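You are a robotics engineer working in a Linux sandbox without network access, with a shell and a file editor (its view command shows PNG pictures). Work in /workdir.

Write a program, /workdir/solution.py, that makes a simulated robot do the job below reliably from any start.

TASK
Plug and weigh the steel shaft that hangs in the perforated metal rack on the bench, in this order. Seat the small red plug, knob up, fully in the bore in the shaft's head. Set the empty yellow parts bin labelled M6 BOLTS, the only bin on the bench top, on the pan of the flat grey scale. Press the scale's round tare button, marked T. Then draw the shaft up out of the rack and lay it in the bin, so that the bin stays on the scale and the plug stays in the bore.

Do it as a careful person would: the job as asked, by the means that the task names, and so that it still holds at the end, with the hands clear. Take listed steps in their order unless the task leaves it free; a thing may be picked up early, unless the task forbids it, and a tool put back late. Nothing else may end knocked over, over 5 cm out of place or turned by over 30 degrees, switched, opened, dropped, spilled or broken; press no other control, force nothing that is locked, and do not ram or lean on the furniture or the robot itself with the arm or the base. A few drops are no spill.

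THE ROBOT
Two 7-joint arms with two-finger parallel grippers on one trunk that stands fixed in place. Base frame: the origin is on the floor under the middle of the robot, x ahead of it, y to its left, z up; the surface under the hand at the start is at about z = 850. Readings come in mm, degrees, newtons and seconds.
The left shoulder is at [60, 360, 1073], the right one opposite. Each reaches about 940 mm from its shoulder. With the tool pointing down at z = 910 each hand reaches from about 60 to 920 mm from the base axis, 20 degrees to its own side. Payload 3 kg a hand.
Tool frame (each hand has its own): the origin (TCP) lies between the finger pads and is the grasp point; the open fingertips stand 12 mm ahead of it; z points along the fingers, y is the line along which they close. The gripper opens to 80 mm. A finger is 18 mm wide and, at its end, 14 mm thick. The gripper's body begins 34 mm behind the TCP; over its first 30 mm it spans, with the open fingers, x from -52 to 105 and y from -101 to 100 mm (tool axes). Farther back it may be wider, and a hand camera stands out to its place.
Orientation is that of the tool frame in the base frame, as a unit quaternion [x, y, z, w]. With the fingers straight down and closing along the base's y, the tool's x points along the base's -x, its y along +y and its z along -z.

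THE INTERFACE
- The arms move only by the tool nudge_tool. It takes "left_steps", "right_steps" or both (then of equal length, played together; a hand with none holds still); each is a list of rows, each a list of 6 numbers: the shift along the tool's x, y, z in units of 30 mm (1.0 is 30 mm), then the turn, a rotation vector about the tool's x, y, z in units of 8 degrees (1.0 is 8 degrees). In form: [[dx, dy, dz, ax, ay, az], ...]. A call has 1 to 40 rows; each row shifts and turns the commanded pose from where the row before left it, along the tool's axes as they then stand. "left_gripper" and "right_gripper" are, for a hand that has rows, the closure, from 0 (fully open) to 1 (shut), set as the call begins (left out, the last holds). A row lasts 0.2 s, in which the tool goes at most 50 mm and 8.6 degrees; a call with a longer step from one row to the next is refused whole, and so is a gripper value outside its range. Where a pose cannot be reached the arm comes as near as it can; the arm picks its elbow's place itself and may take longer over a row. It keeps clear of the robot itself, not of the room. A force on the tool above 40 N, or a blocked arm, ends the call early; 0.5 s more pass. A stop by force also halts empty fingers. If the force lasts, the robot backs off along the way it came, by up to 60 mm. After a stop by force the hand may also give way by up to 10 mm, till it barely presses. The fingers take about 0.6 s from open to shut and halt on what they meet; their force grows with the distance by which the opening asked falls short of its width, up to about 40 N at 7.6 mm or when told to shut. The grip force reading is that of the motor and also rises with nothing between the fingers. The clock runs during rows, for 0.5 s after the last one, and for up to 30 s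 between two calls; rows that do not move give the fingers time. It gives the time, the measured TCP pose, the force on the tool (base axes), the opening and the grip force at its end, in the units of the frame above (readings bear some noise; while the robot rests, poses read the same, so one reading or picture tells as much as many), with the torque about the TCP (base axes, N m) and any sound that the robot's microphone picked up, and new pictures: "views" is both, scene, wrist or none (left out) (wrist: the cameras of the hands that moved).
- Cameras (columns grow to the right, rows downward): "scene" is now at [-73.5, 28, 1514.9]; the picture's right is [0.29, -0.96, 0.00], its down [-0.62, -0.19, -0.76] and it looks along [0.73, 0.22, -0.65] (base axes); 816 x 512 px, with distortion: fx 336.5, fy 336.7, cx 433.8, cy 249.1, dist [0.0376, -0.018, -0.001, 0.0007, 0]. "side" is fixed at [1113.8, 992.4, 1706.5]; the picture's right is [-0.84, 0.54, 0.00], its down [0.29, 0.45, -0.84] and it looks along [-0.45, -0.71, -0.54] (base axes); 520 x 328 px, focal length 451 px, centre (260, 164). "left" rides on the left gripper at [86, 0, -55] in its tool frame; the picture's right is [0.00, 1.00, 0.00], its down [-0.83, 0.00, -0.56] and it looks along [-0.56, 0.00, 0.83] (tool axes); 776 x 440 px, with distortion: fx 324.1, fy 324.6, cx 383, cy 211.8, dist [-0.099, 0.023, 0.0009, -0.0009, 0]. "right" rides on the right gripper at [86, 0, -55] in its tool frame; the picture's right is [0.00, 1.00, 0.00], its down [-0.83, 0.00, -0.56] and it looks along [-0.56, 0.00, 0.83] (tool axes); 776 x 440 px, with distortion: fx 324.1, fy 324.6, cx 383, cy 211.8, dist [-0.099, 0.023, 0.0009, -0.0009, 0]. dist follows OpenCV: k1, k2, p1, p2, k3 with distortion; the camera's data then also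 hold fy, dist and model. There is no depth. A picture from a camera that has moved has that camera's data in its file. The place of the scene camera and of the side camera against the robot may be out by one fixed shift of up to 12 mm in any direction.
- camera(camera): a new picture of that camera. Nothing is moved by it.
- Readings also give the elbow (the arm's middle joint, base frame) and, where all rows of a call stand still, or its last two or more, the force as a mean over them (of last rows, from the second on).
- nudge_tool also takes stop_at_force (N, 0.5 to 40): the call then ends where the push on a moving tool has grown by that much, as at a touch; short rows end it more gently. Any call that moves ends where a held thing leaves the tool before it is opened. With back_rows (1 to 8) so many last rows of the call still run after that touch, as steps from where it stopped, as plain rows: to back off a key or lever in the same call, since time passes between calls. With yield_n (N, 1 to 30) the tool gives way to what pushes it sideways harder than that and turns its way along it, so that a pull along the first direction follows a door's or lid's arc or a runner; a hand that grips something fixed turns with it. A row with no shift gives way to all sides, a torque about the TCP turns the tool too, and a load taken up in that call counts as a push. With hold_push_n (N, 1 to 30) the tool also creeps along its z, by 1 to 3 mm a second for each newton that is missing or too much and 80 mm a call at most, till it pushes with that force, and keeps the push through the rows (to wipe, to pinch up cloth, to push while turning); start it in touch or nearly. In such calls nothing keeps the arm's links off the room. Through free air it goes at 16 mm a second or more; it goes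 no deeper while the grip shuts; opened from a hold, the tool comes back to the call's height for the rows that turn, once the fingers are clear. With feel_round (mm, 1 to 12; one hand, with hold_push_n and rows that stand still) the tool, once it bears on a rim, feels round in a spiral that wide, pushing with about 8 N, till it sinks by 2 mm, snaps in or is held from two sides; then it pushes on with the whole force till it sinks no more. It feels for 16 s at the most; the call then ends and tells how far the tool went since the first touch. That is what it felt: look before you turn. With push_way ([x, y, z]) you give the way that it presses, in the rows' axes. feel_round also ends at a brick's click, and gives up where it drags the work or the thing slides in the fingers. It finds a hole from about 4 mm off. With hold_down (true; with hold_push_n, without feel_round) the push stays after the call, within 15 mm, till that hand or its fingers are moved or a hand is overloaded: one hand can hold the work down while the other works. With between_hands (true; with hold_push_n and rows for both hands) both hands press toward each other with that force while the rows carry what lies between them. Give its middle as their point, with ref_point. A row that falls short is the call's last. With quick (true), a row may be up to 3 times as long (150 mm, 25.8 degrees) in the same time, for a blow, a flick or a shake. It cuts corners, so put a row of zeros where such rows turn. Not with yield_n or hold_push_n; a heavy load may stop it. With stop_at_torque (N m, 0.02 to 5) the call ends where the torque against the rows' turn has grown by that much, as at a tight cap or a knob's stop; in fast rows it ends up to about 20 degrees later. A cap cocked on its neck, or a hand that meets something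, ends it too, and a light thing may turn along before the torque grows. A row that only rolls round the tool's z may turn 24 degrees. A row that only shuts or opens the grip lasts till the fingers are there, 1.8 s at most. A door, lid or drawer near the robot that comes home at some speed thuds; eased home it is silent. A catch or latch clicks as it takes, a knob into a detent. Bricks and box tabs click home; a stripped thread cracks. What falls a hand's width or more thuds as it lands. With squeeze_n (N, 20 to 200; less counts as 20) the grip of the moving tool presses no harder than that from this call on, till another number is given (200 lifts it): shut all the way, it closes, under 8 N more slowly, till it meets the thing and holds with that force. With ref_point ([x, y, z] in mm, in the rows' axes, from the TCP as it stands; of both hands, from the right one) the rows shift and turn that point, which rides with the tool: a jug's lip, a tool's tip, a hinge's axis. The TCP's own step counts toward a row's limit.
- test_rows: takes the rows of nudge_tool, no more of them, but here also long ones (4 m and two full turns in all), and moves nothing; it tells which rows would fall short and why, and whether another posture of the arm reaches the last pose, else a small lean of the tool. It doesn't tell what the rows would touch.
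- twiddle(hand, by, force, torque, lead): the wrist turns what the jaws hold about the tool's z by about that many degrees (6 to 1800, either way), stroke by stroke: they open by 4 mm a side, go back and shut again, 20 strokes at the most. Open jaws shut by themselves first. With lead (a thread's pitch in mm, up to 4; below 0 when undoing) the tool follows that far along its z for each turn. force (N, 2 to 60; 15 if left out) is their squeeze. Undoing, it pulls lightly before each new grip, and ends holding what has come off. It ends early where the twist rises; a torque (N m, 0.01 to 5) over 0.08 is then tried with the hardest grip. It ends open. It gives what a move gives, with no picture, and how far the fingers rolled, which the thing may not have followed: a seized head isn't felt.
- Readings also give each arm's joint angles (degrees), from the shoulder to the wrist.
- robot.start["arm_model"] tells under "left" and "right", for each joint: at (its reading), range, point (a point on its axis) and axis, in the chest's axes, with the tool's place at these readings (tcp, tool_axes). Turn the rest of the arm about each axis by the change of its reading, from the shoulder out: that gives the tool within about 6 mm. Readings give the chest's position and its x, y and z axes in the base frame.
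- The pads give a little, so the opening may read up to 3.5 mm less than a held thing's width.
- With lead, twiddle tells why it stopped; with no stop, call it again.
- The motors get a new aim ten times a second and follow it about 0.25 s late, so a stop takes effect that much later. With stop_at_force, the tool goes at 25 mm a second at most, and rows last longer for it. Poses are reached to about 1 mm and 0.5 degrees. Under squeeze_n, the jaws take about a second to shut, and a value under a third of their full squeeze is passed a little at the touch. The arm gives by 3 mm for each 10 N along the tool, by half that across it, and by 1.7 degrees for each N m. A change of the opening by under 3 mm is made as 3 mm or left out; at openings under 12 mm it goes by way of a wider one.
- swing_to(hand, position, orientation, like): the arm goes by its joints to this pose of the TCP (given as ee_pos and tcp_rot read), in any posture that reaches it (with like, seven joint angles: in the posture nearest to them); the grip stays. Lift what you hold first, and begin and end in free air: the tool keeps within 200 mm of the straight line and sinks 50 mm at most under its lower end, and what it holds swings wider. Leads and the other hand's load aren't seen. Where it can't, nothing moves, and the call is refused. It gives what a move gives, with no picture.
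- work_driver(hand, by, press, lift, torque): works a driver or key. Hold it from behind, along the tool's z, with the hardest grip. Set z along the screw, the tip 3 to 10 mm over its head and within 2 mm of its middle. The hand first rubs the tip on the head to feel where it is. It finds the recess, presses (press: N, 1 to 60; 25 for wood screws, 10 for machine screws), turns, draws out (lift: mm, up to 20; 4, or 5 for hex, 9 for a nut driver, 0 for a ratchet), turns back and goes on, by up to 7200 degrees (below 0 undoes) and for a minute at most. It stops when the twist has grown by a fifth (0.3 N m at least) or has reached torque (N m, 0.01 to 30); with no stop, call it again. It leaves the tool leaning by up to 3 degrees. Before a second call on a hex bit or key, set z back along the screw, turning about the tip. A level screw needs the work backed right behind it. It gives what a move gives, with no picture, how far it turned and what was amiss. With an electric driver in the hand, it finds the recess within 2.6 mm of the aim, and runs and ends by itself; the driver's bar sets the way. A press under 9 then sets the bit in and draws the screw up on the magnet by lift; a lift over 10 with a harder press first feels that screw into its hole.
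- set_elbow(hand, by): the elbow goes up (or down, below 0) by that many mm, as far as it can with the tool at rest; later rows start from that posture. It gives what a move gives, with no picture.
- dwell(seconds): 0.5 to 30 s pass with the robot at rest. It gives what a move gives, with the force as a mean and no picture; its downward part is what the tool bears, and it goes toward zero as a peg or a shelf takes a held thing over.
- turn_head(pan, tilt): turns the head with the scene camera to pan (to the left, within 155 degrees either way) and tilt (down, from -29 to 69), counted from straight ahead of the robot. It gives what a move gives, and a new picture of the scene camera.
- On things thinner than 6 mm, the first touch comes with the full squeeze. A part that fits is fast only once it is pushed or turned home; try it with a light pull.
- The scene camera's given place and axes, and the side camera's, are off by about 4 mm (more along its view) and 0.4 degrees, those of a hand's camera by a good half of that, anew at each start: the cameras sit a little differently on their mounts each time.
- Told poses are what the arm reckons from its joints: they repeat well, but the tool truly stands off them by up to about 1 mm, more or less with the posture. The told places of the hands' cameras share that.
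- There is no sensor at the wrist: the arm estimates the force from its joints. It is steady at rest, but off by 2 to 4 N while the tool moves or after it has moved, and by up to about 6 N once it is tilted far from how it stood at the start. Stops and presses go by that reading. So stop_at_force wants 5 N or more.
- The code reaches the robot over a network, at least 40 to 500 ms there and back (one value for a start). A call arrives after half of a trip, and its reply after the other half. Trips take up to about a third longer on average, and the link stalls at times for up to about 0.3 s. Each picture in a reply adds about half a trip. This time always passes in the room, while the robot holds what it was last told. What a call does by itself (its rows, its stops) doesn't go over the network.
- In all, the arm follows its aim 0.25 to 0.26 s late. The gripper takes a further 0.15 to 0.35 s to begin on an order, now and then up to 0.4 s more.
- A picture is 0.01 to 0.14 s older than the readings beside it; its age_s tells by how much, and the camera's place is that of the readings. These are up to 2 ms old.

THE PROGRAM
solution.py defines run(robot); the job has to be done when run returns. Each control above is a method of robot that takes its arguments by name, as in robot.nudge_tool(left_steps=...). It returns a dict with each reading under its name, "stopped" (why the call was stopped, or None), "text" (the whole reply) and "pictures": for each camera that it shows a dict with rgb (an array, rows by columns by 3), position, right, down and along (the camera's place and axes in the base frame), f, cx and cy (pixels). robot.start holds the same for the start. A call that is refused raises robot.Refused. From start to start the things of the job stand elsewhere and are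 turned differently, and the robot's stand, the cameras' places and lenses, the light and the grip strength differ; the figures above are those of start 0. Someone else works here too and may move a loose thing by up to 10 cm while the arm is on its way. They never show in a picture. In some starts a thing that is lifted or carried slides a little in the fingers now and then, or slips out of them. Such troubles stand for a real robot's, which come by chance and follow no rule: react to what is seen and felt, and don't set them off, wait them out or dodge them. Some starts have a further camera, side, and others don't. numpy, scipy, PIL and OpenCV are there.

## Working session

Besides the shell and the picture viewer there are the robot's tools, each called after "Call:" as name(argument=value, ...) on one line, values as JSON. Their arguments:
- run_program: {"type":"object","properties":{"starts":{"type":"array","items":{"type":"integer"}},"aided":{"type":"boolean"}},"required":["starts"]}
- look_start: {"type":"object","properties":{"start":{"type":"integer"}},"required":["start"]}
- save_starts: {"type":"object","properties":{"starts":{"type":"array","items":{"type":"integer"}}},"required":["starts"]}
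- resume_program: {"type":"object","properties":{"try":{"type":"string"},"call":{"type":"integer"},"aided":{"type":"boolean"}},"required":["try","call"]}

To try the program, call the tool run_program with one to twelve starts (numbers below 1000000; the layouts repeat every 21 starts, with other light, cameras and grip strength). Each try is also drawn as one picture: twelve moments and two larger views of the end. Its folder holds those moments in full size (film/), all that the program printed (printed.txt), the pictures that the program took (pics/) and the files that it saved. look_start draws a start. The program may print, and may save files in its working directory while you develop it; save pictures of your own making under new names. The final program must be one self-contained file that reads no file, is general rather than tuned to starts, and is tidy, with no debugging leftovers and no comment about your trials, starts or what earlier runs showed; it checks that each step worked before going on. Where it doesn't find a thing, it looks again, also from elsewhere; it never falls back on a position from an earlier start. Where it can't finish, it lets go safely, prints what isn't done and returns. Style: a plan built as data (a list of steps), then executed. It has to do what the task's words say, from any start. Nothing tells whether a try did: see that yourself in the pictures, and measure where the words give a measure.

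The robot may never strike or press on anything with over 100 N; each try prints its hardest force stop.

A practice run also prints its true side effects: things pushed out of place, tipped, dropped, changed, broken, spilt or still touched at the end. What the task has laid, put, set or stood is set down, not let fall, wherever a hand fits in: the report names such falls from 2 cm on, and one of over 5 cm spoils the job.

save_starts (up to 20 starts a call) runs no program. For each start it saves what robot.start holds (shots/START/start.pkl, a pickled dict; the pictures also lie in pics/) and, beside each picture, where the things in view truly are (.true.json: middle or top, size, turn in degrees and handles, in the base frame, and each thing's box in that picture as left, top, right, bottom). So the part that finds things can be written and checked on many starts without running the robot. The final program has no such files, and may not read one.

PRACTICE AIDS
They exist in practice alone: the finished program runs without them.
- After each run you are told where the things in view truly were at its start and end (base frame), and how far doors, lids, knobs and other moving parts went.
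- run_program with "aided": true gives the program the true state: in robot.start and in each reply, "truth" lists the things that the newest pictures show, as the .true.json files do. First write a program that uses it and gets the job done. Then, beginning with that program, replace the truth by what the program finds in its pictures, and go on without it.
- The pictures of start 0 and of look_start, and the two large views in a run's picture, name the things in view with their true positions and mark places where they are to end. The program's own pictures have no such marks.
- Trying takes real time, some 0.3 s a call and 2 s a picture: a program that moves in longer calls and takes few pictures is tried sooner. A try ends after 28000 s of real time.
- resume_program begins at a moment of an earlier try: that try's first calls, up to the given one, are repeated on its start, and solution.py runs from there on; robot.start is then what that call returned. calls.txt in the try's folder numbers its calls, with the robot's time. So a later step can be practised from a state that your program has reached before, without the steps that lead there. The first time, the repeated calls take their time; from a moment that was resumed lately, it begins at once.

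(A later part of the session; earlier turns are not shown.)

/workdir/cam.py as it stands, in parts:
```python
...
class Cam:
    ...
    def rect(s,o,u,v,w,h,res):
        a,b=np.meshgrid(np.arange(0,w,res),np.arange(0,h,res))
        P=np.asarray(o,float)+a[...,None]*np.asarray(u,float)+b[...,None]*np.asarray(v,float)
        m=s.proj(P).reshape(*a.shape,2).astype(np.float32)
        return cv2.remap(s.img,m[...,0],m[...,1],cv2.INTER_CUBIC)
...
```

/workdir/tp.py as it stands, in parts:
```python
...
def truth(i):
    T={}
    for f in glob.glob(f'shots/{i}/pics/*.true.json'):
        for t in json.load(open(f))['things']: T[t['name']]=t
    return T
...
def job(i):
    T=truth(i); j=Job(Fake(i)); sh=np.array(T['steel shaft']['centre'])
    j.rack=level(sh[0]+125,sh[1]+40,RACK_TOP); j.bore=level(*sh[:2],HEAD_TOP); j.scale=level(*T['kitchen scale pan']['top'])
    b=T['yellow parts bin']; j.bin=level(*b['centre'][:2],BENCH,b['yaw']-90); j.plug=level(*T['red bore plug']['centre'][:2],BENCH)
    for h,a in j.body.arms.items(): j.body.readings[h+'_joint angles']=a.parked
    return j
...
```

```bash
cd /workdir; cat > /tmp/a.py <<'E'
import sys; sys.path.insert(0,'/workdir')
from cam import *; from lay import truth
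def grid(a,o,res,step=50):
    for k in range(-1000,1001,step):
        x=int((o[1]-k)/res); y=int((o[0]-k)/res)
        if 0<=x<a.shape[1]: cv2.line(a,(x,0),(x,8),(0,255,0)); cv2.putText(a,str(k),(x-10,20),0,.35,(0,255,0))
        if 0<=y<a.shape[0]: cv2.line(a,(0,y),(8,y),(0,255,0)); cv2.putText(a,str(k),(10,y+4),0,.35,(0,255,0))
    return a
rows=[]
for z in (850,890):
  ims=[]
  for i,n in((9,'right'),(10,'right'),(12,'right')):
    sh=np.array(truth(i)['steel shaft']['centre']); c=Cam(f'shots/{i}/pics/000_{n}')
    ims.append(grid(c.rect([sh[0]+250,sh[1]-180,z],[0,-1,0],[-1,0,0],620,430,1.2),(250,-180),1.2,50))
  rows.append(np.hstack(ims))
cv2.imwrite('v/m.png',np.vstack(rows))
E
python /tmp/a.py
```

```text
(no output)
```

View /workdir/v/m.png

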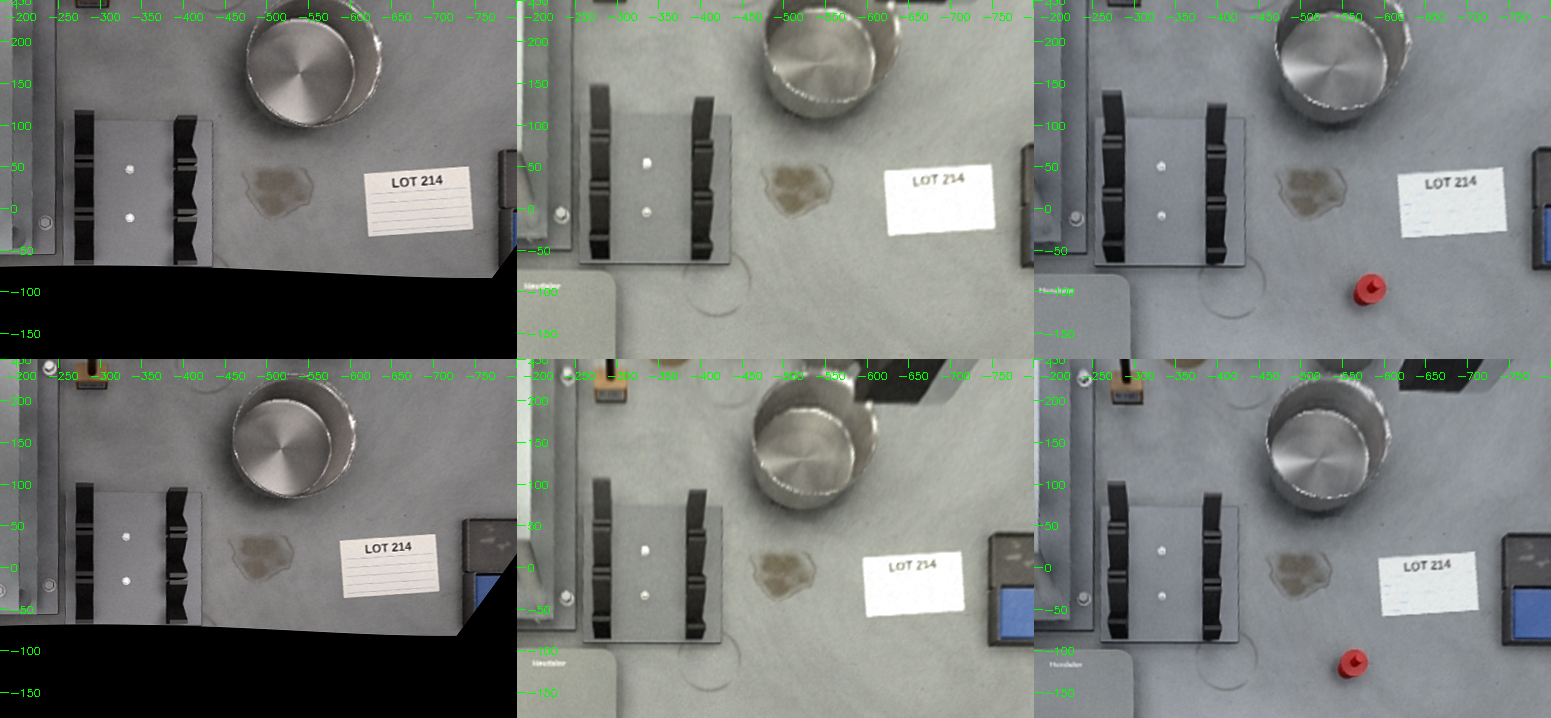

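```bash
cd /workdir && ls -la . src && cat src/1_head.py
```

```text
.:
total 84
drwxr-xr-x  9 agent agent 4096 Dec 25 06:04 .
drwxr-xr-x 22 root  root  4096 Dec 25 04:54 ..
-rw-r--r--  1 agent agent 1821 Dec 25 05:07 cam.py
drwxr-xr-x  2 agent agent 4096 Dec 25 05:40 dev
-rw-r--r--  1 agent agent 2023 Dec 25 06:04 diag.py
-rw-r--r--  1 agent agent 3260 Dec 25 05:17 kin.py
-rwxr-xr-x  1 agent agent  233 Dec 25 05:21 last.sh
-rw-r--r--  1 agent agent 2167 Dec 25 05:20 lay.py
-rw-r--r--  1 agent agent  674 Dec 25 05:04 mont.py
drwxr-xr-x  2 agent agent 4096 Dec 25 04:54 pics
drwxr-xr-x 13 agent agent 4096 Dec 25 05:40 runs
drwxr-xr-x 42 agent agent 4096 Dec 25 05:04 shots
-rw-r--r--  1 agent agent 4806 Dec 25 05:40 solution.py
drwxr-xr-x  2 agent agent 4096 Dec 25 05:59 src
drwxr-xr-x  3 agent agent 4096 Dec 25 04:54 start0
-rw-r--r--  1 agent agent  568 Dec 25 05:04 summ.py
-rw-r--r--  1 agent agent  599 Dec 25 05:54 tk.py
-rw-r--r--  1 agent agent 2171 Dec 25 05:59 tp.py
-rw-r--r--  1 agent agent 1317 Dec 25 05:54 tv.py
drwxr-xr-x  2 agent agent 4096 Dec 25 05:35 v

src:
total 80
drwxr-xr-x 2 agent agent  4096 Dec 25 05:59 .
drwxr-xr-x 9 agent agent  4096 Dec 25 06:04 ..
-rw-r--r-- 1 agent agent  4832 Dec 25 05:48 1_head.py
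-rw-r--r-- 1 agent agent 15009 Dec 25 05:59 2_vision.py
-rw-r--r-- 1 agent agent 12952 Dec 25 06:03 3_motion.py
-rw-r--r-- 1 agent agent 29717 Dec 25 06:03 4_job.py
"""Plug a steel shaft, tare a bin on the scale and lay the shaft in that bin.

All lengths are in mm and all angles in degrees, in the robot's base frame.
"""
import itertools
import math
from collections import namedtuple

import cv2
import numpy as np
from scipy.optimize import least_squares
from scipy.spatial.transform import Rotation

# ---------------------------------------------------------------- dimensions

BENCH = 850.0                   # height of the bench top
STRIP = 275.0                   # depth of the free bench in front of the rack

RACK_TOP = BENCH + 140
RACK_HALF = np.array([180.0, 260.0])
RACK_HOLES = np.array([[83.3 * (i - 1.5), 80.0 * (j - 2.5), 0.0]
                       for i in range(4) for j in range(6)])
HOLE_RADIUS = 22.0

HEAD_TOP = RACK_TOP + 48        # top of the hanging shaft
HEAD_RADIUS = 22.0
BORE_RADIUS = 14.0
SHAFT_LENGTH = 180.0
TIP_RADIUS = 12.0

# Sections of the plug from its foot up: (from, to, lower radius, upper radius).
STEM, FLANGE, KNOB = (0, 16, 12.5, 13.5), (16, 19, 17, 17), (19, 34, 6, 6)
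PLUG_LYING = 74.5               # lean of a plug that rests on stem and flange

BIN_LONG, BIN_WIDE, BIN_HIGH = 243.0, 150.0, 87.0
LIP_HIGH, LIP_LONG, WALL = 57.0, 52.0, 3.0

PAN_TOP = BENCH + 18
SCALE_HALF = np.array([110.0, 85.0])
DISPLAY_HALF = np.array([12.0, 30.0])
# In the scale's frame: origin in the middle of the pan, x away from the display.
SCALE_MIDDLE = np.array([-18.0, 0.0, 0.0])
DISPLAY_AT = np.array([-104.0, 0.0, 0.0])
BUTTON_AT = np.array([-104.0, -55.0, 3.0])
BUTTON_RADIUS = 9.0

CAMERA_AT = np.array([86.0, 0.0, -55.0])        # in the tool frame
CAMERA_ALONG = np.array([-0.56, 0.0, 0.83])
OPENING = 80.0
SIDE = {"left": 1, "right": -1}

# ------------------------------------------------------------------ geometry

X, Y, Z = np.eye(3)


class Pose(namedtuple("Pose", "at axes")):
    """A position and a rotation matrix."""

    def place(self, local):
        return self.at + np.asarray(local, float) @ self.axes.T

    def local(self, points):
        return (np.asarray(points, float) - self.at) @ self.axes

    def shifted(self, by):
        return Pose(self.at + by, self.axes)

    def then(self, inner):
        """The pose of something that stands at `inner` in this frame."""
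        return Pose(self.place(inner.at), self.axes @ inner.axes)

    def inverse(self):
        return Pose(-self.at @ self.axes, self.axes.T)

    @property
    def yaw(self):
        return heading(self.axes[:, 0])


def turn(axis, angle):
    return cv2.Rodrigues(np.asarray(axis, float) * math.radians(angle))[0]


def turn_between(first, second):
    """Rotation vector, in degrees and in the first frame, that leads to the second."""
    return Rotation.from_matrix(first.T @ second).as_rotvec(degrees=True)


def heading(vector):
    return math.degrees(math.atan2(vector[1], vector[0]))


def wrap(angle):
    return (angle + 180) % 360 - 180


def length(vector):
    return float(np.linalg.norm(vector))


def level(x, y, z, yaw=0.0):
    return Pose(np.array([x, y, z], float), turn(Z, yaw))


def pointing(azimuth, tilt, spin=0):
    """Tool axes with the fingers leaning from straight down toward an azimuth.

    With spin 0 the camera is on the low side of the hand, with 180 on top."""
    return turn(Z, azimuth) @ turn(Y, 180 - tilt) @ turn(Z, spin)


def looking_at(point, axes, distance):
    """The tool pose at which the hand's camera has a point in the middle of its view."""
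    return Pose(point - axes @ (CAMERA_AT + CAMERA_ALONG * distance), axes)


def between(first, second, step, swing):
    """Evenly spaced poses after the first one, up to the second."""
    spin = turn_between(first.axes, second.axes)
    count = max(1, math.ceil(length(second.at - first.at) / step), math.ceil(length(spin) / swing))
    return [Pose(first.at + (second.at - first.at) * k / count, first.axes @ turn(spin, k / count))
            for k in range(1, count + 1)]


def along(way, step, swing):
    """The poses of a way, with others put in so that no step is too long."""
    return way[:1] + [pose for first, second in zip(way, way[1:])
                      for pose in between(first, second, step, swing)]


def round_solid(low, high, low_radius, high_radius):
    angles = np.linspace(0, 2 * math.pi, 32, endpoint=False)
    ring = np.c_[np.cos(angles), np.sin(angles), np.zeros(32)]
    return np.r_[ring * low_radius + Z * low, ring * high_radius + Z * high]


PLUG_SOLIDS = [round_solid(*section) for section in (FLANGE, KNOB, STEM)]
# The bin's frame: origin in the middle of its underside, x toward the low lip.
BIN_SOLID = np.array([[x, side * BIN_WIDE / 2, z] for side in (-1, 1) for x, z in (
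    (-BIN_LONG / 2, 0), (-BIN_LONG / 2, BIN_HIGH), (BIN_LONG / 2 - LIP_LONG, BIN_HIGH),
    (BIN_LONG / 2, LIP_HIGH), (BIN_LONG / 2, 0))])
```

```bash
cd /workdir && cat src/2_vision.py
```

```text
# -------------------------------------------------------------------- vision

Blob = namedtuple("Blob", "middle area rim")
Fit = namedtuple("Fit", "pose share")


class Picture:
    """A white-balanced picture with the camera that took it."""

    def __init__(self, data):
        rgb = np.asarray(data["rgb"], np.float32)
        sample = rgb[::4, ::4].reshape(-1, 3) + 1
        bright = sample.max(1)
        grey = sample[(sample.min(1) > 0.7 * bright) & (bright > 50) & (bright < 240)]
        cast = np.median(grey / grey[:, 1:2], axis=0) if len(grey) > 200 else np.ones(3)
        self.rgb = (rgb / cast).astype(np.float32)
        self.size = np.array(rgb.shape[1::-1])
        u, _, vt = np.linalg.svd(np.array([data["right"], data["down"], data["along"]], float).T)
        self.pose = Pose(np.array(data["position"], float), u @ vt)
        self.f = data["f"]
        self.lens = np.array([[self.f, 0, data["cx"]], [0, data.get("fy", self.f), data["cy"]], [0, 0, 1]])
        self.dist = np.array(data.get("dist", np.zeros(5)), float)
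        self.field = length(self.flat([[0, 0]])) * 1.15

    def flat(self, pixels):
        """Pixels as points on the undistorted image plane at unit distance."""
        pixels = np.asarray(pixels, float).reshape(-1, 1, 2)
        return cv2.undistortPointsIter(pixels, self.lens, self.dist, None, None, (3, 30, 1e-9))[:, 0]

    def project(self, points):
        local = self.pose.local(points)
        return local[..., :2] / np.maximum(local[..., 2:], 1.0)

    def pixels(self, points):
        x, y = np.moveaxis(self.project(points), -1, 0)
        k1, k2, p1, p2, k3 = self.dist
        square = x * x + y * y
        stretch = 1 + square * (k1 + square * (k2 + square * k3))
        bent = np.stack([x * stretch + 2 * p1 * x * y + p2 * (square + 2 * x * x),
                         y * stretch + 2 * p2 * x * y + p1 * (square + 2 * y * y)], -1)
        return np.where(square[..., None] < self.field ** 2, bent * np.diag(self.lens)[:2] + self.lens[:2, 2], -99)

    def shows(self, points):
        pixels = self.pixels(points)
        return ((pixels > 3) & (pixels < self.size - 4)).all(-1)

    def on_level(self, pixels, z):
        """Where the rays through these pixels meet a level plane."""
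        flat = self.flat(pixels)
        rays = np.c_[flat, np.ones(len(flat))] @ self.pose.axes.T
        return self.pose.at + rays * ((z - self.pose.at[2]) / np.minimum(rays[:, 2:], -1e-3))

    def grain(self, point):
        """The width of a pixel at a point."""
        return max(self.pose.local(point)[2], 1.0) / self.f

    def from_above(self, frame, half, cell):
        """The plane of a frame as a map: its colours, and the point of each cell."""
        x, y = np.meshgrid(*(np.arange(-round(h / cell), round(h / cell) + 1) * cell for h in half), indexing="ij")
        points = frame.place(np.stack([x, y, 0 * x], -1))
        blur = 0.5 * cell / self.grain(frame.at)
        source = cv2.GaussianBlur(self.rgb, (0, 0), blur) if blur > 0.6 else self.rgb
        where = self.pixels(points).astype(np.float32)
        return cv2.remap(source, where[..., 0], where[..., 1], cv2.INTER_LINEAR, borderMode=cv2.BORDER_REPLICATE), points

    def blobs(self, mask, least):
        """The patches of a mask, largest first, each with its rim away from the picture's border."""
        found = []
        fine = cv2.resize(mask.astype(np.uint8), None, fx=2, fy=2, interpolation=cv2.INTER_NEAREST)
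        for contour in cv2.findContours(fine, cv2.RETR_EXTERNAL, cv2.CHAIN_APPROX_NONE)[0]:
            moments = cv2.moments(contour)
            if moments["m00"] >= 4 * least:
                rim = contour[::max(1, len(contour) // 240), 0] / 2 - 0.25
                middle = np.array([moments["m10"], moments["m01"]]) / moments["m00"] / 2 - 0.25
                found.append(Blob(middle, moments["m00"] / 4, rim[((rim > 1) & (rim < self.size - 2)).all(1)]))
        return sorted((blob for blob in found if len(blob.rim) > 7), key=lambda blob: -blob.area)

    def red_blobs(self):
        r, g, b = cv2.split(cv2.GaussianBlur(self.rgb, (0, 0), 0.6))
        return self.blobs((r - g > 0.34 * (r + g) + 6) & (g - b < 0.17 * r), 15)

    def yellow_blobs(self):
        r, g, b = cv2.split(cv2.GaussianBlur(self.rgb, (0, 0), 0.6))
        mask = (g - b > 0.3 * (g + b) + 6) & (g > 0.55 * r) & (g < 1.05 * r)
        return self.blobs(cv2.morphologyEx(mask.astype(np.uint8), cv2.MORPH_OPEN, np.ones((3, 3))), 400)

    def outside(self, flat, solids):
        """How many pixels each image point lies outside the outline of some convex solids."""
        distances = []
        for solid in solids:
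            corners = self.project(solid)
            hull = corners[cv2.convexHull(corners.astype(np.float32), returnPoints=False)[:, 0]]
            edges = np.roll(hull, -1, 0) - hull
            normals = edges[:, ::-1] * [1, -1] / (np.linalg.norm(edges, axis=1, keepdims=True) + 1e-12)
            distances.append((flat @ normals.T - (hull * normals).sum(1)).max(1))
        return np.min(distances, 0) * self.f

    def fit(self, rim, solids, posed, guess, doubt):
        """Move solids till their outline follows a rim, of which a part may be an occluder's edge.

        `posed` makes a pose of the unknowns, which start at `guess` and may be off by `doubt`."""
        flat, doubt = self.flat(rim), np.asarray(doubt, float)

        def errors(change):
            pose = posed(*(guess + change * doubt))
            return self.outside(flat, [pose.place(solid) for solid in solids])

        def costs(change, slack):
            off = errors(change)
            soft = np.where(off > 0, 2 * slack, slack)
            return np.r_[np.sign(off) * soft * np.sqrt(np.log1p((off / soft) ** 2)), 2 * change]

        change = np.zeros(len(doubt))
        for slack in (10.0, 3.0, 1.0):
            change = least_squares(costs, change, args=(slack,), method="lm", max_nfev=120, xtol=1e-3, ftol=1e-3).x
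        return Fit(posed(*(guess + change * doubt)), float(np.mean(np.exp(-(errors(change) / 2) ** 2))))


def best_pose(fits, least):
    best = max(fits, key=lambda fit: fit.share, default=None)
    return best.pose if best and best.share > least else None


def ring_edges(image, radius):
    """For each cell of a map, how well the edges around it follow a circle (radius in cells)."""
    shade = np.log(image.mean(2) + 20)
    slope = cv2.Sobel(shade, cv2.CV_32F, 1, 0) + 1j * cv2.Sobel(shade, cv2.CV_32F, 0, 1)
    edges = slope ** 2 / (abs(slope) ** 2 + 0.06)
    y, x = np.mgrid[-math.ceil(radius) - 2:math.ceil(radius) + 3, -math.ceil(radius) - 2:math.ceil(radius) + 3]
    weight = np.exp(-(np.hypot(x, y) - radius) ** 2 / 1.5)
    ring = weight * np.exp(2j * np.arctan2(y, x)) / weight.sum()
    return (cv2.filter2D(np.float32(edges.real), -1, np.float32(ring.real))
            + cv2.filter2D(np.float32(edges.imag), -1, np.float32(ring.imag)))


def darker_than_round(image, inner, outer):
    """For each cell of a map, how much darker a disc is there than the ring round it, on every side."""
    shade = np.log(image.mean(2) + 20)
    y, x = np.mgrid[-math.ceil(outer):math.ceil(outer) + 1, -math.ceil(outer):math.ceil(outer) + 1]
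    radius = np.hypot(x, y)
    ring = (radius > (inner + outer) / 2) & (radius <= outer)
    patches = [radius <= inner] + [ring & (side > radius / 2) for side in (x, -x, y, -y)]
    disc, *sides = (cv2.filter2D(shade, -1, np.float32(patch / patch.sum())) for patch in patches)
    return np.min(sides, 0) - disc


def find_rack(picture):
    """The rack's top plate, by its lattice of round holes; x leads away from the robot."""
    cell = 3.0
    image, points = picture.from_above(level(800, 0, RACK_TOP), (600, 900), cell)
    rings = cv2.GaussianBlur(ring_edges(image, HOLE_RADIUS / cell) * picture.shows(points), (0, 0), 0.8)
    rings = np.float32(np.minimum(rings, 0.3))
    fits = []
    for yaw in range(-45, 46):
        offsets = np.round((RACK_HOLES @ turn(Z, yaw).T)[:, :2] / cell).astype(int)
        score = sum(np.roll(rings, -offset, (0, 1)) for offset in offsets) / len(offsets)
        fits.append(Fit(level(*points.reshape(-1, 3)[score.argmax()], yaw), score.max()))
    rack = best_pose(fits, 0.2)
    return rack if rack and picture.shows(rack.place(RACK_HOLES * [1.7, 1.4, 0])).all() else None


def likely_heads(picture, rack):
    """The places above the rack's holes, those first that look most like a bore in a bright head."""
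    cell = 2.0
    image, points = picture.from_above(rack.shifted(Z * (HEAD_TOP - RACK_TOP)), RACK_HALF, cell)
    rings = ring_edges(image, BORE_RADIUS / cell) + ring_edges(image, HEAD_RADIUS / cell)
    score = darker_than_round(image, 10 / cell, HEAD_RADIUS / cell) * np.maximum(rings, 0.02)
    places = rack.place(RACK_HOLES + Z * (HEAD_TOP - RACK_TOP))
    return sorted(places, key=lambda place: -score[np.linalg.norm(points - place, axis=-1) < 10].max())


def find_bore(picture, near, within):
    """The middle of the black bore in the shaft's head, from a close view."""
    shade = cv2.GaussianBlur(picture.rgb.max(2), (0, 0), 0.8)
    fits = []
    for share in (0.2, 0.3, 0.45):
        for blob in picture.blobs(shade < share * np.median(shade), 300):
            rim = picture.on_level(blob.rim, HEAD_TOP - 1)[:, :2]
            if length(rim.mean(0) - near[:2]) > within:
                continue
            circle = least_squares(lambda c: np.linalg.norm(rim - c[:2], axis=1) - c[2],
                                   np.r_[rim.mean(0), BORE_RADIUS], loss="cauchy", f_scale=0.4)
            if abs(circle.x[2] - BORE_RADIUS) < 1.6:
                fits.append(Fit(level(*circle.x[:2], HEAD_TOP), np.mean(np.exp(-(circle.fun / 0.6) ** 2))))
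    return best_pose(fits, 0.6)


def greenness(image):
    r, g, b = cv2.split(image)
    return np.float32(np.clip((2 * g - r - b) / (r + g + b + 30), -0.03, 0.1) * (image.min(2) > 0.7 * image.max(2)))


def find_scale(picture, area, half):
    """The scale, by its pale green display and the dark button beside it, in a part of the bench."""
    cell = float(np.clip(0.7 * picture.grain(area.at), 1.0, 2.0))
    image, points = picture.from_above(level(*area.at[:2], PAN_TOP + 1, area.yaw), half, cell)
    green = greenness(image)
    dark = darker_than_round(image, BUTTON_RADIUS / cell, 15 / cell) * picture.shows(points)
    grid = np.stack(np.mgrid[-round(45 / cell):round(45 / cell) + 1, -round(45 / cell):round(45 / cell) + 1], -1) * cell
    best, display, button = 0.002, None, None
    for yaw in range(-60, 61, 3):
        depth = (DISPLAY_HALF - abs(grid @ turn(Z, yaw)[:2, :2])).min(-1)
        inner, outer = np.float32(depth > 0), np.float32((depth < -1) & (depth > -7))
        panel = cv2.filter2D(green, -1, inner / inner.sum() - outer / outer.sum())
        offset = turn(Z, yaw) @ (BUTTON_AT - DISPLAY_AT)
        score = np.maximum(panel, 0) * np.roll(dark, -np.round(offset[:2] / cell).astype(int), (0, 1))
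        if score.max() > best:
            best, spot = score.max(), points.reshape(-1, 3)[score.argmax()]
            display, button = (points.reshape(-1, 3)[(sign * (np.linalg.norm(points - near, axis=-1) < 7)).argmax()]
                               for sign, near in ((panel, spot), (dark, spot + area.axes @ offset)))
    if display is None:
        return None
    axes = turn(Z, heading(display - button) - 90)
    return Pose(np.r_[(button - axes @ BUTTON_AT)[:2], PAN_TOP], axes)


def text_width(picture, scale):
    """How wide the writing on the scale's display is; None if the display is out of sight."""
    image, points = picture.from_above(Pose(scale.place(DISPLAY_AT), scale.axes), DISPLAY_HALF - 3, 0.5)
    shade = cv2.GaussianBlur(image.mean(2), (0, 0), 1.0)
    inked = np.flatnonzero((shade < 0.68 * np.percentile(shade, 70)).sum(0) > 3)
    return (inked[-1] - inked[0]) * 0.5 if len(inked) and picture.shows(points).all() else None


def find_bin(picture, floor):
    """The bin standing anywhere in the picture; `floor` gives the height of what lies under a point."""
    fits = []
    for blob in picture.yellow_blobs()[:3]:
        middle = picture.on_level(blob.middle, BENCH + BIN_HIGH / 2)[0]
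        if 0.3 < blob.area * picture.grain(middle) ** 2 / (BIN_LONG * BIN_WIDE) < 2.5:
            fits += [picture.fit(blob.rim, [BIN_SOLID], level, [*middle[:2], floor(middle), yaw], [60, 60, 0.5, 60])
                     for yaw in range(0, 360, 45)]
    return best_pose(fits, 0.6)


def refit_bin(picture, known):
    """The bin near where it was, from a view that may show only a part of it."""
    return best_pose([picture.fit(blob.rim, [BIN_SOLID], level, [*known.at, known.yaw], [10, 10, 0.5, 5])
                      for blob in picture.yellow_blobs()[:1]], 0.45)


def lying_plug(x, y, z, yaw):
    """A plug on its side on a surface, with the middle of its flange over x, y and the knob toward yaw."""
    axes = turn(Z, yaw) @ turn(Y, PLUG_LYING)
    middle = np.array([x, y, z + FLANGE[2] * math.sin(math.radians(PLUG_LYING))])
    return Pose(middle - axes[:, 2] * FLANGE[0], axes)


def red_blobs_near(picture, point, within):
    """The red patches of about the plug's size that are seen in line with a point, nearest first."""
    found = [(length(picture.on_level(blob.middle, point[2])[0] - point), blob) for blob in picture.red_blobs()
             if 300 < blob.area * picture.grain(point) ** 2 < 1700]
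    return [blob for distance, blob in sorted(found, key=lambda pair: pair[0]) if distance < within]


def find_loose_plug(picture, near, within, floor):
    """The plug, standing or lying, from a close view; `floor` gives the height of what lies under a point."""
    for blob in red_blobs_near(picture, near + 17 * Z, within):
        z = floor(picture.on_level(blob.middle, near[2] + 17)[0])
        x, y, _ = picture.on_level(blob.middle, z + 17)[0]
        fits = [picture.fit(blob.rim, PLUG_SOLIDS, level, [x, y, z, 0], [10, 10, 0.1, 1])]
        fits += [picture.fit(blob.rim, PLUG_SOLIDS, lying_plug, [x, y, z, yaw], [10, 10, 0.1, 60])
                 for yaw in range(0, 360, 60)]
        pose = best_pose(fits, 0.5)
        if pose:
            return pose
    return None


def find_seated_plug(picture, bore):
    """The plug with its stem out of sight in the hanging shaft."""
    return best_pose([picture.fit(blob.rim, PLUG_SOLIDS[:2], level, [*(bore - STEM[1] * Z), 0], [5, 5, 0.1, 1])
                      for blob in red_blobs_near(picture, bore, 25)], 0.6)


def find_held_plug(picture, tool, hold):
    """The plug between the fingers, where `hold` is the tool's pose in its frame as it was gripped."""
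    def posed(x, y, z, pitch):
        return tool.then(Pose(np.zeros(3), turn(Y, pitch))).then(hold.inverse()).shifted([x, y, z])

    flange = posed(0, 0, 0, 0).place(Z * FLANGE[0])
    return best_pose([picture.fit(blob.rim, PLUG_SOLIDS, posed, np.zeros(4), [4, 4, 0.3, 1.5])
                      for blob in red_blobs_near(picture, flange, 25)], 0.3)
```

```bash
cd /workdir && cat src/3_motion.py
```

```text
# ------------------------------------------------------------ reach and room

Block = namedtuple("Block", "pose half padding", defaults=[0])
Option = namedtuple("Option", "hand way cost choice")
Route = namedtuple("Route", "hand way choice joints score")

# The hand as balls in the tool frame: x, y, z, radius.
HAND_BALLS = np.array([[x, y, -34, 0] for x in (-30, 30) for y in np.linspace(-101, 101, 9)]
                      + [[0, y, -66, 32] for y in np.linspace(-72, 72, 5)]
                      + [[-42, 0, -60, 14], [-42, 0, -80, 14], [92, 0, -62, 24], [58, 0, -80, 12],
                         [0, 0, -125, 50], [0, 0, -175, 55], [0, 0, -235, 55]], float)
FINGER_BALLS = np.array([[0, y, 0, 16] for y in (-47, 0, 47)], float)
LINK_RADIUS = 72.0
PARK_AZIMUTH = 55.0
STRETCHED = 27.0                # the elbow's angle when the arm is straight


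def block(frame, low, high):
    low, high = np.array(low, float), np.array(high, float)
    return Block(Pose(frame.place((low + high) / 2), frame.axes), (high - low) / 2)


def room_to(blocks, centres, radii):
    """The least gap between some balls and some blocks, for each set of balls."""
    room = np.full(centres.shape[:-2], np.inf)
    for pose, half, padding in blocks:
        beyond = abs(pose.local(centres)) - half
        gaps = np.linalg.norm(np.maximum(beyond, 0), axis=-1) + np.minimum(beyond.max(-1), 0) - radii
        room = np.minimum(room, gaps.min(-1) - padding)
    return room


class Arm:
    """An arm's kinematics, worked out for many postures at once."""

    def __init__(self, start, hand):
        model = start["arm_model"][hand]
        chest = Pose(np.array(start["chest position"], float), np.array(start["chest axes"], float).T)
        self.rest = np.array(model["at"], float)
        self.low, self.high = np.array(model["range"], float).T
        self.low[3] = STRETCHED
        self.points = chest.place(model["point"])
        axes = np.array(model["axis"]) @ chest.axes.T
        self.axes = axes / np.linalg.norm(axes, axis=1, keepdims=True)
        self.tool = chest.then(Pose(np.array(model["tcp"]), Rotation.from_matrix(np.transpose(model["tool_axes"])).as_matrix()))
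        self.shoulder = self.points[0]
        self.pan_sense = np.sign(self.axes[0, 2])
        self.roll_sense = np.sign(self.axes[6] @ self.tool.axes[:, 2])
        self.column = Block(level(*self.shoulder).shifted(-170 * Z), 170 * Z, 66)
        self.parked = self.folded(PARK_AZIMUTH * SIDE[hand], 0)

    def folded(self, azimuth, roll):
        """The posture with the hand drawn in, high and pointing down."""
        return np.array([self.pan_sense * azimuth, -42, 0, 135, 0, 87, roll], float)

    def bearing(self, point):
        return heading(point - self.shoulder)

    def forward(self, joints):
        """Tool positions, tool axes, and a point and a direction for each joint."""
        spin, shift = np.tile(np.eye(3), (len(joints), 1, 1)), np.zeros((len(joints), 3))
        points, axes = [], []
        for point, axis, angle in zip(self.points, self.axes, np.radians(joints - self.rest).T[..., None, None]):
            points.append(spin @ point + shift)
            axes.append(spin @ axis)
            cross = np.cross(np.eye(3), axis)
            spin = spin @ (np.eye(3) + np.sin(angle) * cross + (1 - np.cos(angle)) * (cross @ cross))
            shift = points[-1] - spin @ point
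        return spin @ self.tool.at + shift, spin @ self.tool.axes, np.stack(points, 1), np.stack(axes, 1)

    def pose(self, joints):
        at, axes, _, _ = self.forward(joints[None])
        return Pose(at[0], axes[0])

    def solve(self, joints, at, axes, rounds):
        """The postures that reach these poses with the least motion, and by how much they miss."""
        for _ in range(rounds):
            now_at, now_axes, points, pivots = self.forward(joints)
            error = np.c_[(at - now_at) / 300, np.cross(now_axes, axes, axis=1).sum(2) / 2]
            rates = np.concatenate([np.cross(pivots, now_at[:, None] - points) / 300, pivots], 2)
            change = (rates @ np.linalg.solve(rates.swapaxes(1, 2) @ rates + 1e-4 * np.eye(6), error[..., None]))[..., 0]
            change *= 0.4 / np.maximum(abs(change).max(1, keepdims=True), 0.4)
            joints = np.clip(joints + np.degrees(change), self.low, self.high)
        return joints, np.linalg.norm(at - now_at, axis=1) + 40 * np.linalg.norm(axes - now_axes, axis=(1, 2))

    def postures(self, at, axes, swivel):
        """Elbow-up postures for these poses, with the elbow swung aside by about `swivel`."""
        wrists = at - 200 * axes[..., 2] - self.shoulder
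        joints = np.tile([0.0, 5, swivel, 100, 0, 75, 0], (len(at), 1))
        joints[:, 0] = self.pan_sense * np.degrees(np.arctan2(wrists[:, 1], wrists[:, 0])) - swivel
        rest = self.forward(joints)[1].swapaxes(1, 2) @ axes
        roll = np.degrees(np.arctan2(rest[:, 1, 0] - rest[:, 0, 1], rest[:, 0, 0] + rest[:, 1, 1]))
        middle = (self.low[6] + self.high[6]) / 2
        joints[:, 6] = middle + wrap(self.roll_sense * roll - middle)
        return self.solve(joints, at, axes, 14)

    def links(self, joints):
        """Balls along the forearm, from the elbow to the wrist."""
        points = self.forward(joints)[2]
        return points[:, 3:4] + (points[:, 4:5] - points[:, 3:4]) * np.linspace(0, 1, 5)[:, None]

    def room(self, joints, blocks, balls=HAND_BALLS):
        """The least gap between the arm and the blocks or its own column, for each posture."""
        at, axes, _, _ = self.forward(joints)
        centres = at[:, None] + balls[:, :3] @ axes.swapaxes(1, 2)
        return np.minimum(room_to([*blocks, self.column], centres, balls[:, 3]), room_to(blocks, self.links(joints), LINK_RADIUS))

    def judge(self, ways, blocks, swivel):
        """For each way the posture to begin it in, and how much it leaves to spare in the joints and in the room."""
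        count = max(map(len, ways))
        at, axes = (np.array([[way[min(k, len(way) - 1)][part] for way in ways] for k in range(count)]) for part in (0, 1))
        first, miss = self.postures(at[0], axes[0], swivel)
        joints, spare = first.copy(), np.where(miss < 2, np.inf, -np.inf)
        for k in range(count):
            live = np.flatnonzero(spare > 0)
            if not len(live):
                break
            after, miss = self.solve(joints[live], at[k, live], axes[k, live], 4)
            limits = np.minimum(after - self.low, self.high - after).min(1)
            jerk = abs(after - joints[live]).max(1)
            spare[live] = np.min([spare[live], limits, 45 - jerk, self.room(after, blocks), np.where(miss < 2, 99, -1)], 0)
            joints[live] = after
        return first, spare


# -------------------------------------------------------------------- motion

class Setback(Exception):
    """An attempt that did not come off."""


class Body:
    """The robot, moved by poses rather than rows."""

    def __init__(self, robot):
        self.robot = robot
        self.readings = dict(robot.start)
        self.arms = {hand: Arm(robot.start, hand) for hand in SIDE}

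    def call(self, control, **arguments):
        try:
            reply = getattr(self.robot, control)(**arguments)
        except self.robot.Refused as refusal:
            raise Setback(f"{control} was refused: {refusal}") from refusal
        self.readings.update(reply)
        return reply

    def pose(self, hand):
        return Pose(np.array(self.readings[f"{hand}_ee_pos"], float),
                    Rotation.from_quat(self.readings[f"{hand}_tcp_rot"]).as_matrix())

    def joints(self, hand):
        return np.array(self.readings[f"{hand}_joint angles"], float)

    def gap(self, hand):
        return self.readings[f"{hand}_finger_gap"]

    def picture(self, camera):
        return Picture(self.call("camera", camera=camera)["pictures"][camera])

    def head_picture(self, pan, tilt):
        return Picture(self.call("turn_head", pan=float(pan), tilt=float(tilt))["pictures"]["scene"])

    def nudge(self, hand, rows, gap=None, **options):
        options[f"{hand}_steps"] = np.asarray(rows, float).tolist()
        if gap is not None:
            options[f"{hand}_gripper"] = 1 - gap / OPENING
        return self.call("nudge_tool", **options)

    def grip(self, hand, gap):
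        self.nudge(hand, np.zeros((5, 6)), gap)
        return self.gap(hand)

    def follow(self, hand, way, step, swing, **options):
        """Take the tool through some poses; the reply of the last call tells whether it was stopped."""
        poses = along([self.pose(hand), *way], step, swing)
        rows = [np.r_[before.local(after.at) / 30, turn_between(before.axes, after.axes) / 8]
                for before, after in zip(poses, poses[1:])] + [np.zeros(6)]
        for begin in range(0, len(rows), 40):
            reply = self.nudge(hand, rows[begin:begin + 40], **options)
            if reply["stopped"]:
                break
        return reply

    def move(self, hand, way, step=40, swing=8, within=6.0, **options):
        """A move through free air, which has to arrive."""
        for _ in range(3):
            stopped = self.follow(hand, way, step, swing, **options)["stopped"]
            if stopped:
                raise Setback(stopped)
            way, now = way[-1:], self.pose(hand)
            miss = length(now.at - way[0].at) + length(turn_between(now.axes, way[0].axes))
            if miss < within:
                return
        if miss > 6:
            raise Setback(f"the {hand} hand fell short of its aim")

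    def feel(self, hand, way, force, **options):
        """A slow move that ends at a touch, with the reply."""
        return self.follow(hand, way, 5, 2, stop_at_force=force, **options)

    def swing(self, hand, joints):
        """Go to a posture straight through the joints, in parts that keep the tool near a line."""
        arm, now = self.arms[hand], self.joints(hand)
        if abs(joints - now).max() < 1:
            return
        halfway = (now + joints) / 2
        begin, middle, end = arm.pose(now), arm.pose(halfway), arm.pose(joints)
        if length(middle.at - (begin.at + end.at) / 2) > 130 or middle.at[2] < min(begin.at[2], end.at[2]) - 30:
            self.swing(hand, halfway)
        reply = self.call("swing_to", hand=hand, position=end.at.tolist(), like=joints.tolist(),
                          orientation=Rotation.from_matrix(end.axes).as_quat().tolist())
        if reply["stopped"]:
            raise Setback(reply["stopped"])

    def travel(self, hand, joints, blocks):
        """Take an empty hand to a posture, by way of folded ones where the blocks are in the way."""
        arm, now = self.arms[hand], self.joints(hand)
        here, there = (arm.folded(arm.bearing(arm.links(end[None])[0, -1]), end[6]) for end in (now, joints))
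        detours = [[], [(now + joints + here + there) / 4], [(now + here) / 2, (joints + there) / 2],
                   [(here + there) / 2], [here], [there], [here, there]]
        balls, rooms = np.r_[HAND_BALLS, FINGER_BALLS], []
        for detour in detours:
            stations = [now, *detour, joints]
            trail = np.concatenate([np.linspace(a, b, 25) for a, b in zip(stations, stations[1:])])
            room = arm.room(trail, blocks, balls)
            rooms.append(min(room.min() - min(room[0], room[-1], 40) + 3, 0))
        for station in [*detours[int(np.argmax(rooms))], joints]:
            self.swing(hand, station)

    def choose(self, options, blocks, least=4.0):
        """The best of some options, by what it leaves to spare, its cost and how far off it begins."""
        best = None
        for hand, arm in self.arms.items():
            own = [option for option in options if option.hand == hand]
            ways = [along(option.way, 70, 14) for option in own]
            for swivel in (0, 35, -35) if own else ():
                first, spare = arm.judge(ways, blocks + self.parked_blocks(hand), swivel)
                scores = (np.minimum(spare, 22) - [option.cost for option in own]
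                          - abs(first - self.joints(hand)).max(1) / 60 - abs(swivel) / 20)
                k = np.where(spare > least, scores, -np.inf).argmax()
                if spare[k] > least and (best is None or scores[k] > best.score):
                    best = Route(hand, own[k].way, own[k].choice, first[k], scores[k])
        return best

    def parked_blocks(self, hand):
        """The room that the other arm takes up while it is parked."""
        other = self.arms[other_hand(hand)]
        centres = [*other.links(other.parked[None])[0], other.pose(other.parked).at + 70 * Z]
        return [other.column, Block(level(*other.shoulder, -PARK_AZIMUTH * SIDE[hand]), 72 * Y, 58),
                *(Block(level(*centre), 0 * Z, 110) for centre in centres[::2] + centres[-1:])]


def other_hand(hand):
    return "left" if hand == "right" else "right"
```

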